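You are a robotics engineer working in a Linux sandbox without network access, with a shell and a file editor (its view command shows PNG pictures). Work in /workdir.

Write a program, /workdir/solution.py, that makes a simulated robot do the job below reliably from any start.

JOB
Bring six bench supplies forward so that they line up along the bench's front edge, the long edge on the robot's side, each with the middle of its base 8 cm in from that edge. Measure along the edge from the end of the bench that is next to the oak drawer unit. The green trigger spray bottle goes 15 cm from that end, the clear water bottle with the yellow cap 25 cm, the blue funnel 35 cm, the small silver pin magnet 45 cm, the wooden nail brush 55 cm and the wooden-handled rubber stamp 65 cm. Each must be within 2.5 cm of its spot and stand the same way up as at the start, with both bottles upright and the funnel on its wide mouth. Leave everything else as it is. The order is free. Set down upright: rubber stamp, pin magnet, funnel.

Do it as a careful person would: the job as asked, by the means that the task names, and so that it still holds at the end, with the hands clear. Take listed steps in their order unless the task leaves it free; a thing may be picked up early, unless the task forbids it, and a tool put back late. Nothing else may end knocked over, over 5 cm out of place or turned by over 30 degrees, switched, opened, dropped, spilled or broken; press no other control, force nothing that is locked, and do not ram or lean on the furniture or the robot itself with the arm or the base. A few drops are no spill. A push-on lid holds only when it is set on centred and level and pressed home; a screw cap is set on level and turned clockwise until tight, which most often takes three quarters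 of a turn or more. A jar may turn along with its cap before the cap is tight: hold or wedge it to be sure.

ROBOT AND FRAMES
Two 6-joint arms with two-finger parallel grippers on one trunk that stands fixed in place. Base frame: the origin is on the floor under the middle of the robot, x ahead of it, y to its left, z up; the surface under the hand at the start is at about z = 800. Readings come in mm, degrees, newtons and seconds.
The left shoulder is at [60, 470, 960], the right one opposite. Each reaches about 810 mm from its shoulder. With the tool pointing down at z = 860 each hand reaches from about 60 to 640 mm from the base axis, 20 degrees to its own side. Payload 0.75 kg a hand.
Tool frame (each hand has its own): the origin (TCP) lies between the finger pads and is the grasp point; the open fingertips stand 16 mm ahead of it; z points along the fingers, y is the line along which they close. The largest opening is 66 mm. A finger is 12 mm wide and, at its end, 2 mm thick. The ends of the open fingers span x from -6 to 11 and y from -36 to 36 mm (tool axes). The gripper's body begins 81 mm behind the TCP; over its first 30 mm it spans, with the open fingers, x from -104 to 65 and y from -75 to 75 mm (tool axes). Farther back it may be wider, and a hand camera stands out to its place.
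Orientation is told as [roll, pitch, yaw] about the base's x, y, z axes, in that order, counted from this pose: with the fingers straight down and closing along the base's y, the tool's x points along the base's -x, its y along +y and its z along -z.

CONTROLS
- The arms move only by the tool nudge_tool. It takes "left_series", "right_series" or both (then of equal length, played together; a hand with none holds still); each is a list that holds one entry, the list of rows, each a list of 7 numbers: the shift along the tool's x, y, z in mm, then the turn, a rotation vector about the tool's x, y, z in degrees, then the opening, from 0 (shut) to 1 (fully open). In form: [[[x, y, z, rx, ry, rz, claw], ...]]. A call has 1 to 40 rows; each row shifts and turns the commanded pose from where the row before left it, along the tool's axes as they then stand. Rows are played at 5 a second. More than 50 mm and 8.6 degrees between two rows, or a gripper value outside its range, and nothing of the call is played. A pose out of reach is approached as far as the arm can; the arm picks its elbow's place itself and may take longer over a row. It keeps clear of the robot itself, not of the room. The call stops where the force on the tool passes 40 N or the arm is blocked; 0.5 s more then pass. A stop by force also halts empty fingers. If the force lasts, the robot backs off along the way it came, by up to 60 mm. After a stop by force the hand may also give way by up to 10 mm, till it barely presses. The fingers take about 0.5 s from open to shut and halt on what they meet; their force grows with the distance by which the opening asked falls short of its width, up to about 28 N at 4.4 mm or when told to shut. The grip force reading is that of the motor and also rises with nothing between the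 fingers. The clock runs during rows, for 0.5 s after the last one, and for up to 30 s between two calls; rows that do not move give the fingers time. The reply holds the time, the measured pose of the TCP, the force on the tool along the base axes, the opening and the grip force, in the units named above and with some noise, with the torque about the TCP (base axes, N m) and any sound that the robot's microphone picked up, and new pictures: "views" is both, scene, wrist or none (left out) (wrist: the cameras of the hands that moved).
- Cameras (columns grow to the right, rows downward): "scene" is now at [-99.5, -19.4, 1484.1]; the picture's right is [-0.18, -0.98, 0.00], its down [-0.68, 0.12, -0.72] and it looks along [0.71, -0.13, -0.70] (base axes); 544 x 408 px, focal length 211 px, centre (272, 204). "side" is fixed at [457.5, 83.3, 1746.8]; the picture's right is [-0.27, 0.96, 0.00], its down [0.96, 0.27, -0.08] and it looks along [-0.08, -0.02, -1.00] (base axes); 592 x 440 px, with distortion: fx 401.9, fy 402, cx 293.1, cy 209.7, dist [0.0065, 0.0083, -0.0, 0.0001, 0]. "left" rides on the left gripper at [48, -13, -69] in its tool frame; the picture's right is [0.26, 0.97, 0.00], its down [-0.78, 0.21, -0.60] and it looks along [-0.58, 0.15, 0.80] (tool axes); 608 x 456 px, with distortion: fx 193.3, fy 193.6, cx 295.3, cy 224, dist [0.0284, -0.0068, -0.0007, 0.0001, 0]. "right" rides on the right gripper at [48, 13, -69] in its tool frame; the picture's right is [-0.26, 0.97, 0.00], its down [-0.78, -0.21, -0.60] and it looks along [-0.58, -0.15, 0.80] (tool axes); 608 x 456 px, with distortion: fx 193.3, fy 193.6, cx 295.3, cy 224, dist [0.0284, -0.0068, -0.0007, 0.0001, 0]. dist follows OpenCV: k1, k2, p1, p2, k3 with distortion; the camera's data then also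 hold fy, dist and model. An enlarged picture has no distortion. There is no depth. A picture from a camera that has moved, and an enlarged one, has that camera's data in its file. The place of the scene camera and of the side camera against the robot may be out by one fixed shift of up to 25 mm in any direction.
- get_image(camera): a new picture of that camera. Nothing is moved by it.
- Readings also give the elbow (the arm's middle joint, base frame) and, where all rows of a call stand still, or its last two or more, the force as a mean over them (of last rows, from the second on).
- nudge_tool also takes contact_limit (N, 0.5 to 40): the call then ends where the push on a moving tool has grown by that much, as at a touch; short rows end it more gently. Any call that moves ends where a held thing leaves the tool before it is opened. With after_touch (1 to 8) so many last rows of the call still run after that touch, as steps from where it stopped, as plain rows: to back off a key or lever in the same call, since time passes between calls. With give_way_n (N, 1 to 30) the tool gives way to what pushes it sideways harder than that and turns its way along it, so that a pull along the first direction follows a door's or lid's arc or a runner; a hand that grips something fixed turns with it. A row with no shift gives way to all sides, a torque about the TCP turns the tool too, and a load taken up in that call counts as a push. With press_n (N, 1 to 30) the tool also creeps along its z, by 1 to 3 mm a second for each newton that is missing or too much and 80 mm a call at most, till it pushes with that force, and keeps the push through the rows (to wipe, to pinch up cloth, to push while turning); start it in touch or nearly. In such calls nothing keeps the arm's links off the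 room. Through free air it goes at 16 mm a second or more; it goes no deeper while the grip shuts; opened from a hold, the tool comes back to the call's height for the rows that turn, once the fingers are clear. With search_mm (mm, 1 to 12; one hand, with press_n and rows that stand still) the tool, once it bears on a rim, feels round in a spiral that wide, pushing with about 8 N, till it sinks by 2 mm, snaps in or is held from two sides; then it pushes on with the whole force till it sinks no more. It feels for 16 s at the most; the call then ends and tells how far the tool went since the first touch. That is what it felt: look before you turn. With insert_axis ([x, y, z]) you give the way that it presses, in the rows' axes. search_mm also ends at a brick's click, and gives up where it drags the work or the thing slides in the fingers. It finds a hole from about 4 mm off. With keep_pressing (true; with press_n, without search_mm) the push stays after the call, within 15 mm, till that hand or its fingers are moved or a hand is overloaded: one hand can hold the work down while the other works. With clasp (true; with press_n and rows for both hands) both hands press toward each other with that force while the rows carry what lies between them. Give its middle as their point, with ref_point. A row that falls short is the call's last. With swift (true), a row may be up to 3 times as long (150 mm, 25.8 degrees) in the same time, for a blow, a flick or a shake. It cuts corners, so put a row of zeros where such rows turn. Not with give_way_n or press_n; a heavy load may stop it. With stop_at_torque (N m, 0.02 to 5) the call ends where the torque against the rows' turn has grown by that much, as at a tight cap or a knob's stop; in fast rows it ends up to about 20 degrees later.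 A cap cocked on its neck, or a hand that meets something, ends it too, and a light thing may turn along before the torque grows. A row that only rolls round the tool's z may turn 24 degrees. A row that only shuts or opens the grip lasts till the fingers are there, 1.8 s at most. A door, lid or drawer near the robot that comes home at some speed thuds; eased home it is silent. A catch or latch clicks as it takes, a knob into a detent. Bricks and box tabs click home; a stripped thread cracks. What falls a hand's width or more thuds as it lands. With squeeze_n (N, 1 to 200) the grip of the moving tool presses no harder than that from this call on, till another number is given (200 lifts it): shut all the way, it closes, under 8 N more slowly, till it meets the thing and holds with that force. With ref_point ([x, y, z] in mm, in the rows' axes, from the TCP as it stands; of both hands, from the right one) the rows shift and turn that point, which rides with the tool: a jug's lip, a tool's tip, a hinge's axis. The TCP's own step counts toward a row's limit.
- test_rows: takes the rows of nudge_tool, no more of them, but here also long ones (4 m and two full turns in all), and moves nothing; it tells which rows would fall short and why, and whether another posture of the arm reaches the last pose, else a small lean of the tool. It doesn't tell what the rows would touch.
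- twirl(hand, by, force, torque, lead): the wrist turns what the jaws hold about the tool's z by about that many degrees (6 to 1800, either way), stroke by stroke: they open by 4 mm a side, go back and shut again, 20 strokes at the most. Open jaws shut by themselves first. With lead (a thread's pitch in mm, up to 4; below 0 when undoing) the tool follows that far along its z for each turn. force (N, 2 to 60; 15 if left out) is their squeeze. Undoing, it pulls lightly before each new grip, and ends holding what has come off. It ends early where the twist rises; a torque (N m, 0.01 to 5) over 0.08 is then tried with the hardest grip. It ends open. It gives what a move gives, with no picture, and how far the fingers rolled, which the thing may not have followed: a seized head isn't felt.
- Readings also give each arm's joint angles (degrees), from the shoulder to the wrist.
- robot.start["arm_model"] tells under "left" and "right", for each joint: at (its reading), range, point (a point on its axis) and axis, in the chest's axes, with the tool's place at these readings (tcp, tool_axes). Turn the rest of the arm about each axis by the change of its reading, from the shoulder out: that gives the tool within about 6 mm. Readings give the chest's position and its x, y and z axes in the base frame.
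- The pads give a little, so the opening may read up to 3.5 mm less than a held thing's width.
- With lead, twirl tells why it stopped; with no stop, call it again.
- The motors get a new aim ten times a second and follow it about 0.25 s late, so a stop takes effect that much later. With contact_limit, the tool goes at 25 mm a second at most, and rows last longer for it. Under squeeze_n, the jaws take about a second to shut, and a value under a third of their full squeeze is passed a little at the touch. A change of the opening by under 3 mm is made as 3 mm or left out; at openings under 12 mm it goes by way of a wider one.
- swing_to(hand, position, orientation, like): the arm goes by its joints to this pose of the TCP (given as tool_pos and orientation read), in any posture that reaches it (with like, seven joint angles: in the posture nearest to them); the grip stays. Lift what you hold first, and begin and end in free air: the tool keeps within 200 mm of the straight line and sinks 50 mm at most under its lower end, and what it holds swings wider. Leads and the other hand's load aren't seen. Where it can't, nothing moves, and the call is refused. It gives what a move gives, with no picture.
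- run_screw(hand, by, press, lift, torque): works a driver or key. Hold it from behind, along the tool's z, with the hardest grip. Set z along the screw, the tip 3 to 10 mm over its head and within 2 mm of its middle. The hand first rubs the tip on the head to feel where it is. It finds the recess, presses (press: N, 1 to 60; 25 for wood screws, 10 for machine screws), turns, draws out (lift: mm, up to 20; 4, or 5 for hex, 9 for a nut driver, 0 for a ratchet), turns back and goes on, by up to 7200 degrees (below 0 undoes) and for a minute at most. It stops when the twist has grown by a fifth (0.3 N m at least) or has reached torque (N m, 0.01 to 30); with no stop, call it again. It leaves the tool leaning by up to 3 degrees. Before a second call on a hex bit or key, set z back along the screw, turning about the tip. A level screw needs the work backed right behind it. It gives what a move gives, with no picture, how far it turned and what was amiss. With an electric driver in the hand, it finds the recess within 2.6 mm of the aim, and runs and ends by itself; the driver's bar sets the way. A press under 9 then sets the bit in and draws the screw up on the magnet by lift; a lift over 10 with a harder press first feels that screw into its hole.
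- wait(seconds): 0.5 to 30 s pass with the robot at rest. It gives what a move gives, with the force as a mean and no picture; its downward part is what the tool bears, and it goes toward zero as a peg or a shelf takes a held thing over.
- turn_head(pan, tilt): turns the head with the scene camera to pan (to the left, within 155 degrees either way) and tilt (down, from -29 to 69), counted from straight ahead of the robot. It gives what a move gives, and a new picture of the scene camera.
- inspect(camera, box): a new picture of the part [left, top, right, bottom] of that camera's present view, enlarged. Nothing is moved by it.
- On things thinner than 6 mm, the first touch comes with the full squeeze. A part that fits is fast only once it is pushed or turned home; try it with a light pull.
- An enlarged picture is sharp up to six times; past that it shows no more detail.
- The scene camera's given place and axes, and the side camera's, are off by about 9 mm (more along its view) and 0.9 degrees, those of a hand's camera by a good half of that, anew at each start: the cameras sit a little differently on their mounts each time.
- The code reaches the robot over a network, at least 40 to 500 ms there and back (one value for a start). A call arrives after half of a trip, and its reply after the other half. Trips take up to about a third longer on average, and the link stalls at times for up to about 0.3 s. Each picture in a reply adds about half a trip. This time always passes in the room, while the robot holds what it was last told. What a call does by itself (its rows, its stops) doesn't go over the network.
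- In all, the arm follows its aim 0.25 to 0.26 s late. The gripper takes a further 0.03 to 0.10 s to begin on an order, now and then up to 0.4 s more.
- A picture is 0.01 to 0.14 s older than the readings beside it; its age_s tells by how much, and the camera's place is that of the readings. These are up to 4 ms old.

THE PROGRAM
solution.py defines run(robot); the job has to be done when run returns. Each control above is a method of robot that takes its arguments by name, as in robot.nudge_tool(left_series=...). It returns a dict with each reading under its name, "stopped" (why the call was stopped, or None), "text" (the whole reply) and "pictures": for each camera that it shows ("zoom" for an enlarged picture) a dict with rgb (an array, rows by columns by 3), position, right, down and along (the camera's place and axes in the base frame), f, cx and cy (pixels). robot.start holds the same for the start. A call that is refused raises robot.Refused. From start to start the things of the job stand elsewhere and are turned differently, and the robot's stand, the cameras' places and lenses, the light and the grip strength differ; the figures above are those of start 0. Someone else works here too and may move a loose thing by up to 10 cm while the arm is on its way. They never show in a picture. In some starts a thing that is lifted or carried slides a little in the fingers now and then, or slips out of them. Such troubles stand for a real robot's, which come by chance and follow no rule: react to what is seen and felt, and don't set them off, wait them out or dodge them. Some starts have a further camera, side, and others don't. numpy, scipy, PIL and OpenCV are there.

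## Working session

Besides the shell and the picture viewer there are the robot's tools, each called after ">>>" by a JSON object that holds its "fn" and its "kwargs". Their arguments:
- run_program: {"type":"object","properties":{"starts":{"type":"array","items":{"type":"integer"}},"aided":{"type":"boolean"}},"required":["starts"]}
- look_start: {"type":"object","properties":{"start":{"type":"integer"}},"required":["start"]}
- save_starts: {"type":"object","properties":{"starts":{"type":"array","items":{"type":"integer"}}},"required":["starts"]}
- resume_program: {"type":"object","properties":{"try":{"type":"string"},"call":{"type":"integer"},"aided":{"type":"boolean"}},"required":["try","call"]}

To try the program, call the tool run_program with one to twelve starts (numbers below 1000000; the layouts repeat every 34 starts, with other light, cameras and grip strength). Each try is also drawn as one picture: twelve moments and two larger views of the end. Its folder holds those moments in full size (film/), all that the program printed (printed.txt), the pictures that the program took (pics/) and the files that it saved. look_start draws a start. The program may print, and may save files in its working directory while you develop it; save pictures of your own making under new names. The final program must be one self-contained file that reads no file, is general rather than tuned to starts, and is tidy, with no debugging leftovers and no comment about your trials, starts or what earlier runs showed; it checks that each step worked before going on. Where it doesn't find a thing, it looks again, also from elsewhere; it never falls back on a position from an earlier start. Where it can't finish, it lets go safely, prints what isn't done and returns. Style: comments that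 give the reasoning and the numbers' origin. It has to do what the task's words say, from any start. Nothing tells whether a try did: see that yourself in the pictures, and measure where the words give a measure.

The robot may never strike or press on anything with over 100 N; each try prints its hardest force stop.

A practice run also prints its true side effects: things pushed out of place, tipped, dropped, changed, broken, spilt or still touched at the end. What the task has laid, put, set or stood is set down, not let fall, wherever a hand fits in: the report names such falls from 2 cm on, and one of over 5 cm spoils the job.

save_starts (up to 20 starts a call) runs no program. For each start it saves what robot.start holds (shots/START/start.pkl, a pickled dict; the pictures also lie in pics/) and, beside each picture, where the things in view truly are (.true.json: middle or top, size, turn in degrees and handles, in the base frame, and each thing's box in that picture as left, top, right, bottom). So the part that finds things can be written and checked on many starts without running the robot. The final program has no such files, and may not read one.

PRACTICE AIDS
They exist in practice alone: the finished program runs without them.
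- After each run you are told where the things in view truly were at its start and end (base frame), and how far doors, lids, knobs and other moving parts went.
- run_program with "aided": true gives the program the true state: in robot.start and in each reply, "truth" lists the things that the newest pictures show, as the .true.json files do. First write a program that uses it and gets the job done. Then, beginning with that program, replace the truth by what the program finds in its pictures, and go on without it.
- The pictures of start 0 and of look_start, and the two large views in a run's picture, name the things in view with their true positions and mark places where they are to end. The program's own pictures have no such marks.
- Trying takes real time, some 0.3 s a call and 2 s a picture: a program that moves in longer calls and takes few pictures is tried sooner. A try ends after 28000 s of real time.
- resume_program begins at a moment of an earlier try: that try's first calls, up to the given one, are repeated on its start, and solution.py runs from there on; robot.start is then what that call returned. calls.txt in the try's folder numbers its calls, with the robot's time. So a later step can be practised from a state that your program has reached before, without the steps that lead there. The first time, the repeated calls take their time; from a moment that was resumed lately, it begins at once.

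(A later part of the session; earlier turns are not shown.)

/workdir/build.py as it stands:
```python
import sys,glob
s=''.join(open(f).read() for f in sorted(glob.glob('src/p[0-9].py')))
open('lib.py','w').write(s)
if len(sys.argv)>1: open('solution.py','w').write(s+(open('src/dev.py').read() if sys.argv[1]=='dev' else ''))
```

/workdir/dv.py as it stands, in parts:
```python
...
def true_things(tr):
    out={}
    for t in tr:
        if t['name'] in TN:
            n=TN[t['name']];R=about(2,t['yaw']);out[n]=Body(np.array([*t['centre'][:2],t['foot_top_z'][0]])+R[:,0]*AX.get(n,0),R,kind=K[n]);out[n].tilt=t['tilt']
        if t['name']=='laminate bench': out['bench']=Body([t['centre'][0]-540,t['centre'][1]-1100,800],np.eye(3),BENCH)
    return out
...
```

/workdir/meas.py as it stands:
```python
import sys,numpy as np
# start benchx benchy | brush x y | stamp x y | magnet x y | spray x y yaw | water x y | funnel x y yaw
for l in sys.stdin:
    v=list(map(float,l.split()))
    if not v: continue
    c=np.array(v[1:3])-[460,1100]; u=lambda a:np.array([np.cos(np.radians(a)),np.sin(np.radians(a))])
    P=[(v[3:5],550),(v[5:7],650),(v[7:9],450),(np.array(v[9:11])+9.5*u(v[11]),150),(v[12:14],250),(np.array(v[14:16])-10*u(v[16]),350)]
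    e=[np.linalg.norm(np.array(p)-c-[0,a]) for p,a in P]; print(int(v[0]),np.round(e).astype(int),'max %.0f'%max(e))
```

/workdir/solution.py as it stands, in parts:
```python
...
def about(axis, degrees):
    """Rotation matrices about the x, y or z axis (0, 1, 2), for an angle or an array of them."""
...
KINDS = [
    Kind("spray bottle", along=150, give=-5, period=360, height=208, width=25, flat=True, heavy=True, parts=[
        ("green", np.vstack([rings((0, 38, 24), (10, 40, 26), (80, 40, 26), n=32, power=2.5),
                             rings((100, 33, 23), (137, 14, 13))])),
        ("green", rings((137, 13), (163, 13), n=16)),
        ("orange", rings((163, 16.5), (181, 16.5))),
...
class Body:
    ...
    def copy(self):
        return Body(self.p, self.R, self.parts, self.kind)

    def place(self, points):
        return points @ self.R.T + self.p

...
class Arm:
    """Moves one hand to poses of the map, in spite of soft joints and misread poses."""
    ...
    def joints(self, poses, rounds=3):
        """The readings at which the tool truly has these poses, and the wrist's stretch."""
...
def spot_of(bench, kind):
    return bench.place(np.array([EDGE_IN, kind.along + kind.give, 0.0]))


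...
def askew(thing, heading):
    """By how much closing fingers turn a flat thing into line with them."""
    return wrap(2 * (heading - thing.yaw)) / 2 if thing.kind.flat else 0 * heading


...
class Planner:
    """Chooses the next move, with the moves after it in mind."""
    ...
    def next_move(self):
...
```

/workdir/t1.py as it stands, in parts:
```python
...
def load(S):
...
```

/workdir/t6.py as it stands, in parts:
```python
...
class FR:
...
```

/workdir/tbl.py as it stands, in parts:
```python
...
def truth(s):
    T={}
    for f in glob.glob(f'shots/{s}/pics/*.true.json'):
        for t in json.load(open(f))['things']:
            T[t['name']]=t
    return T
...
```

```bash
cd /workdir && python3 build.py && md5sum solution.py && cat > t64.py <<'E'
# greatest stretch of the arm in each planned move
from t60 import *
def sim3(s):
    T=true_things(tbl.truth(s).values());st=pickle.load(open(f'shots/{s}/start.pkl','rb'))
    arms=[Arm(FR(st),h) for h in('left','right')];b=T.pop('bench');th=list(T.values());out=[];n=0
    for k in range(14):
        un=[t for t in th if np.linalg.norm(t.p-spot_of(b,t.kind))>5]
        if not un: break
        m=Planner(arms,b,th,un,np.zeros((1,3)),{k:[] for k in KINDS}).next_move()
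        if m is None: out.append('STUCK');break
        t=m.thing;S=m.arm.joints(m.way_over)[1];n+=1
        t.R=about(2,t.yaw+askew(t,m.grip[3])+m.way_over[-1,3]-m.grip[3]);t.p=m.place.copy()
        if S.max()>565 or m.way_over[0,2]-m.grip[2]>50: out.append('%s t%d S%d/%d c%.1f%s'%(t.kind.name[:5],m.grip[4],S[0],S.max(),m.cost,' HIGH'*int(m.way_over[0,2]-m.grip[2]>50)))
    print(s,'n%d'%n,'|'.join(out),flush=True)
for s in range(*map(int,sys.argv[1:4])): sim3(s)
E
export OMP_NUM_THREADS=1 OPENBLAS_NUM_THREADS=1
(timeout 560 python3 t64.py 0 34 2 > s0a.txt 2>&1 & timeout 560 python3 t64.py 1 34 2 > s0b.txt 2>&1; wait); sort -n s0a.txt s0b.txt
```

```text
0dd00867a9199bef0da138ce56411065  solution.py
0 n6 
1 n6 funne t50 S568/568 c4.2
2 n6 
3 n6 
4 n6 funne t50 S568/568 c4.1
5 n7 funne t40 S565/565 c3.7
6 n7 funne t40 S584/584 c6.3|nail  t40 S567/579 c6.4
7 n6 
8 n6 
9 n6 water t60 S563/567 c3.5
10 n6 
11 n6 
12 n6 
13 n7 funne t40 S565/565 c3.7
14 n6 funne t50 S568/568 c4.1
15 n6 funne t50 S577/577 c5.2|water t80 S569/574 c9.0
16 n7 nail  t30 S575/575 c5.3|funne t40 S565/565 c3.6
17 n6 water t80 S556/570 c11.0
18 n6 funne t50 S562/586 c5.5
19 n6 pin m t40 S570/570 c5.2
20 n6 
21 n6 funne t50 S562/571 c4.0
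22 n6 funne t50 S568/568 c4.1
23 n6 
24 n6 funne t40 S565/570 c4.1
25 n6 funne t50 S568/568 c4.2
26 n6 
27 n6 funne t50 S568/568 c3.3
28 n7 funne t50 S568/568 c4.2
29 n6 
30 n6 
31 n7 
32 n6 
33 n6 
```

```bash
cd /workdir && python3 meas.py <<'E' | tee -a m080.txt
11345 760 750 299 200 302 295 301 100 298 -191 -58 299 -106 292 -5 -140
11346 810 750 357 195 353 298 350 101 356 -198 -131 353 -107 346 -4 -140
11347 810 700 351 149 352 249 353 55 361 -255 -169 343 -156 343 -53 -140
11348 760 700 300 147 302 246 301 54 305 -250 -131 298 -163 309 -42 43
11349 810 700 351 143 351 247 350 53 350 -246 -91 350 -148 343 -55 -144
11350 810 700 352 149 353 244 354 49 360 -251 -170 347 -153 343 -54 -140
11351 760 700 300 146 303 245 299 49 306 -251 -110 299 -152 309 -45 30
11352 810 800 353 246 354 348 353 151 347 -149 -90 348 -52 356 50 -37
11353 810 800 352 247 352 353 350 148 361 -150 -160 348 -61 344 47 -139
11354 760 700 303 147 303 248 300 52 301 -246 -90 304 -152 294 -53 -139
11355 760 700 300 149 303 246 301 53 303 -253 -150 301 -157 294 -53 -139
E
echo; wc -l < m080.txt; awk '{print $NF}' m080.txt | sort -n | tail -1
md5sum solution.py solution_079.py runs/083_start11355/solution.py
cat runs/08[013]_*/printed.txt | sort | uniq -c; echo "tries with 'not where':" $(grep -l "not where" runs/08[013]_*/printed.txt | wc -l)
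grep -n -E "open\(|pickle|truth|_say|TODO|debug|\btrial\b|earlier run" solution.py; grep -n "^import\|^from" solution.py; python3 -m py_compile solution.py && echo compiles
```

```text
11345 [1 5 1 3 6 1] max 6
11346 [9 4 1 5 8 4] max 9
11347 [1 2 6 7 9 3] max 9
11348 [ 3  4  4  7 13  2] max 13
11349 [7 3 3 6 2 1] max 7
11350 [2 7 4 3 4 3] max 7
11351 [ 4  6  1 10  2  0] max 10
11352 [5 4 3 9 3 6] max 9
11353 [ 4  4  2  4 11  4] max 11
11354 [4 4 2 6 4 4] max 6
11355 [1 5 3 9 7 4] max 9

34
14
0dd00867a9199bef0da138ce56411065  solution.py
0dd00867a9199bef0da138ce56411065  solution_079.py
0dd00867a9199bef0da138ce56411065  runs/083_start11355/solution.py
      1 Setback: the funnel has slid in the fingers.
      2 Setback: the funnel is not where it was.
      3 Setback: the left arm is stopped again and again.
      4 Setback: the nail brush is not where it was.
      6 Setback: the pin magnet is not where it was.
      1 Setback: the spray bottle has slid in the fingers.
      3 Setback: the water bottle has followed a finger.
tries with 'not where': 12
1391:        shift, _, tool.p, tool.R = max(trials, key=lambda trial: trial[1])
10:import collections
11:import contextlib
12:import itertools
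14:import cv2
15:import numpy as np
16:from scipy.linalg import block_diag
17:from scipy.spatial import ConvexHull, cKDTree
18:from scipy.spatial.transform import Rotation
compiles
```

View /workdir/runs/083_start11348/film.png

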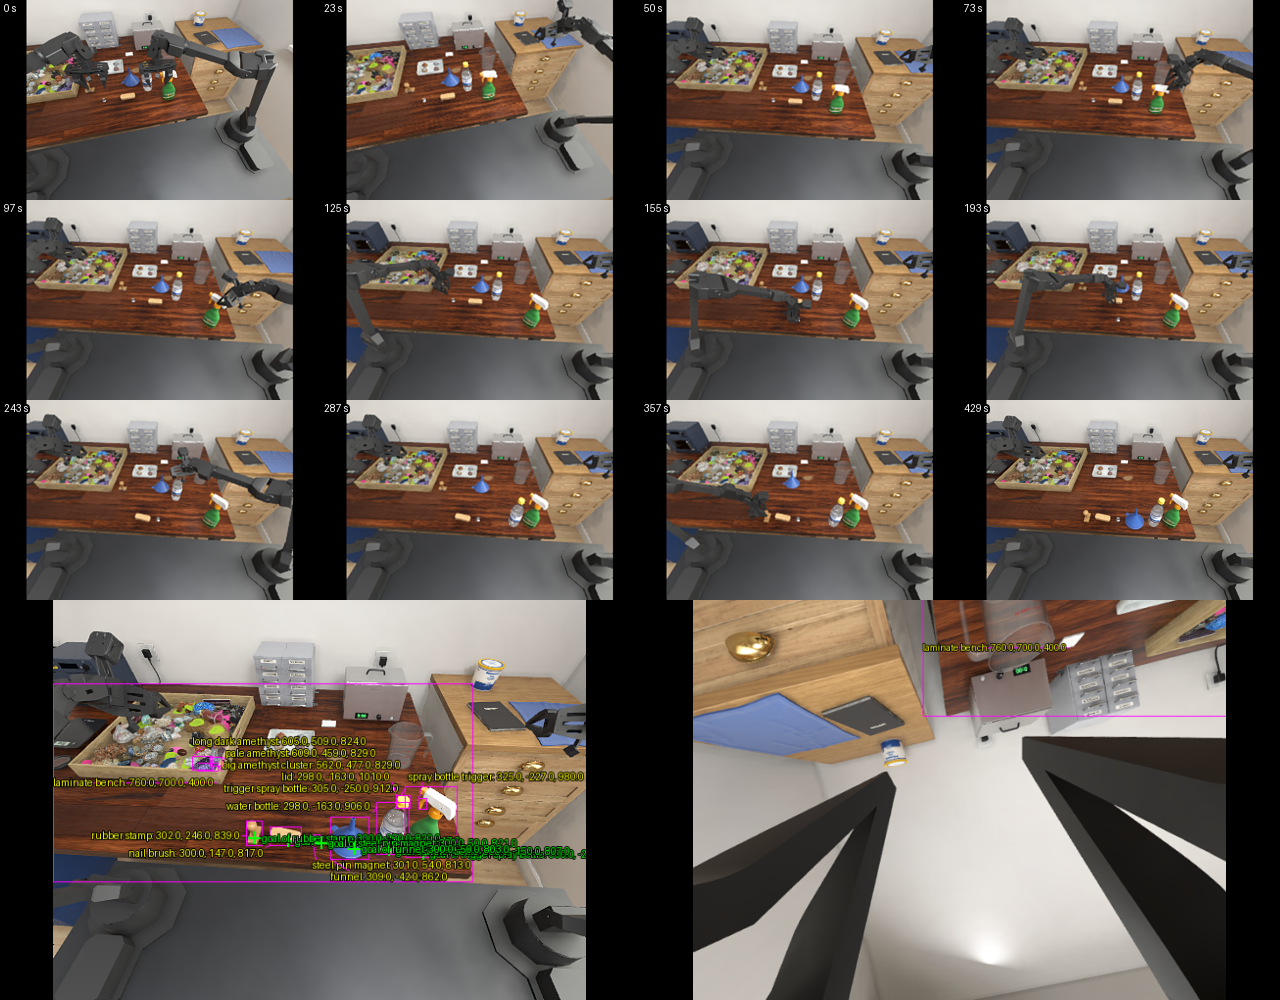

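```bash
cd /workdir && md5sum solution.py solution_079.py && python3 -m py_compile solution.py && echo compiles && wc -l solution.py && grep -nE "\bopen\(|pickle|\.true\.json|\"truth\"|imwrite|np\.load|np\.save" solution.py; ls runs | tail -5; ls runs/083_start11348
```

```text
0dd00867a9199bef0da138ce56411065  solution.py
0dd00867a9199bef0da138ce56411065  solution_079.py
compiles
1597 solution.py
083_start11351
083_start11352
083_start11353
083_start11354
083_start11355
calls.txt
film
film.png
pics
printed.txt
solution.py
```

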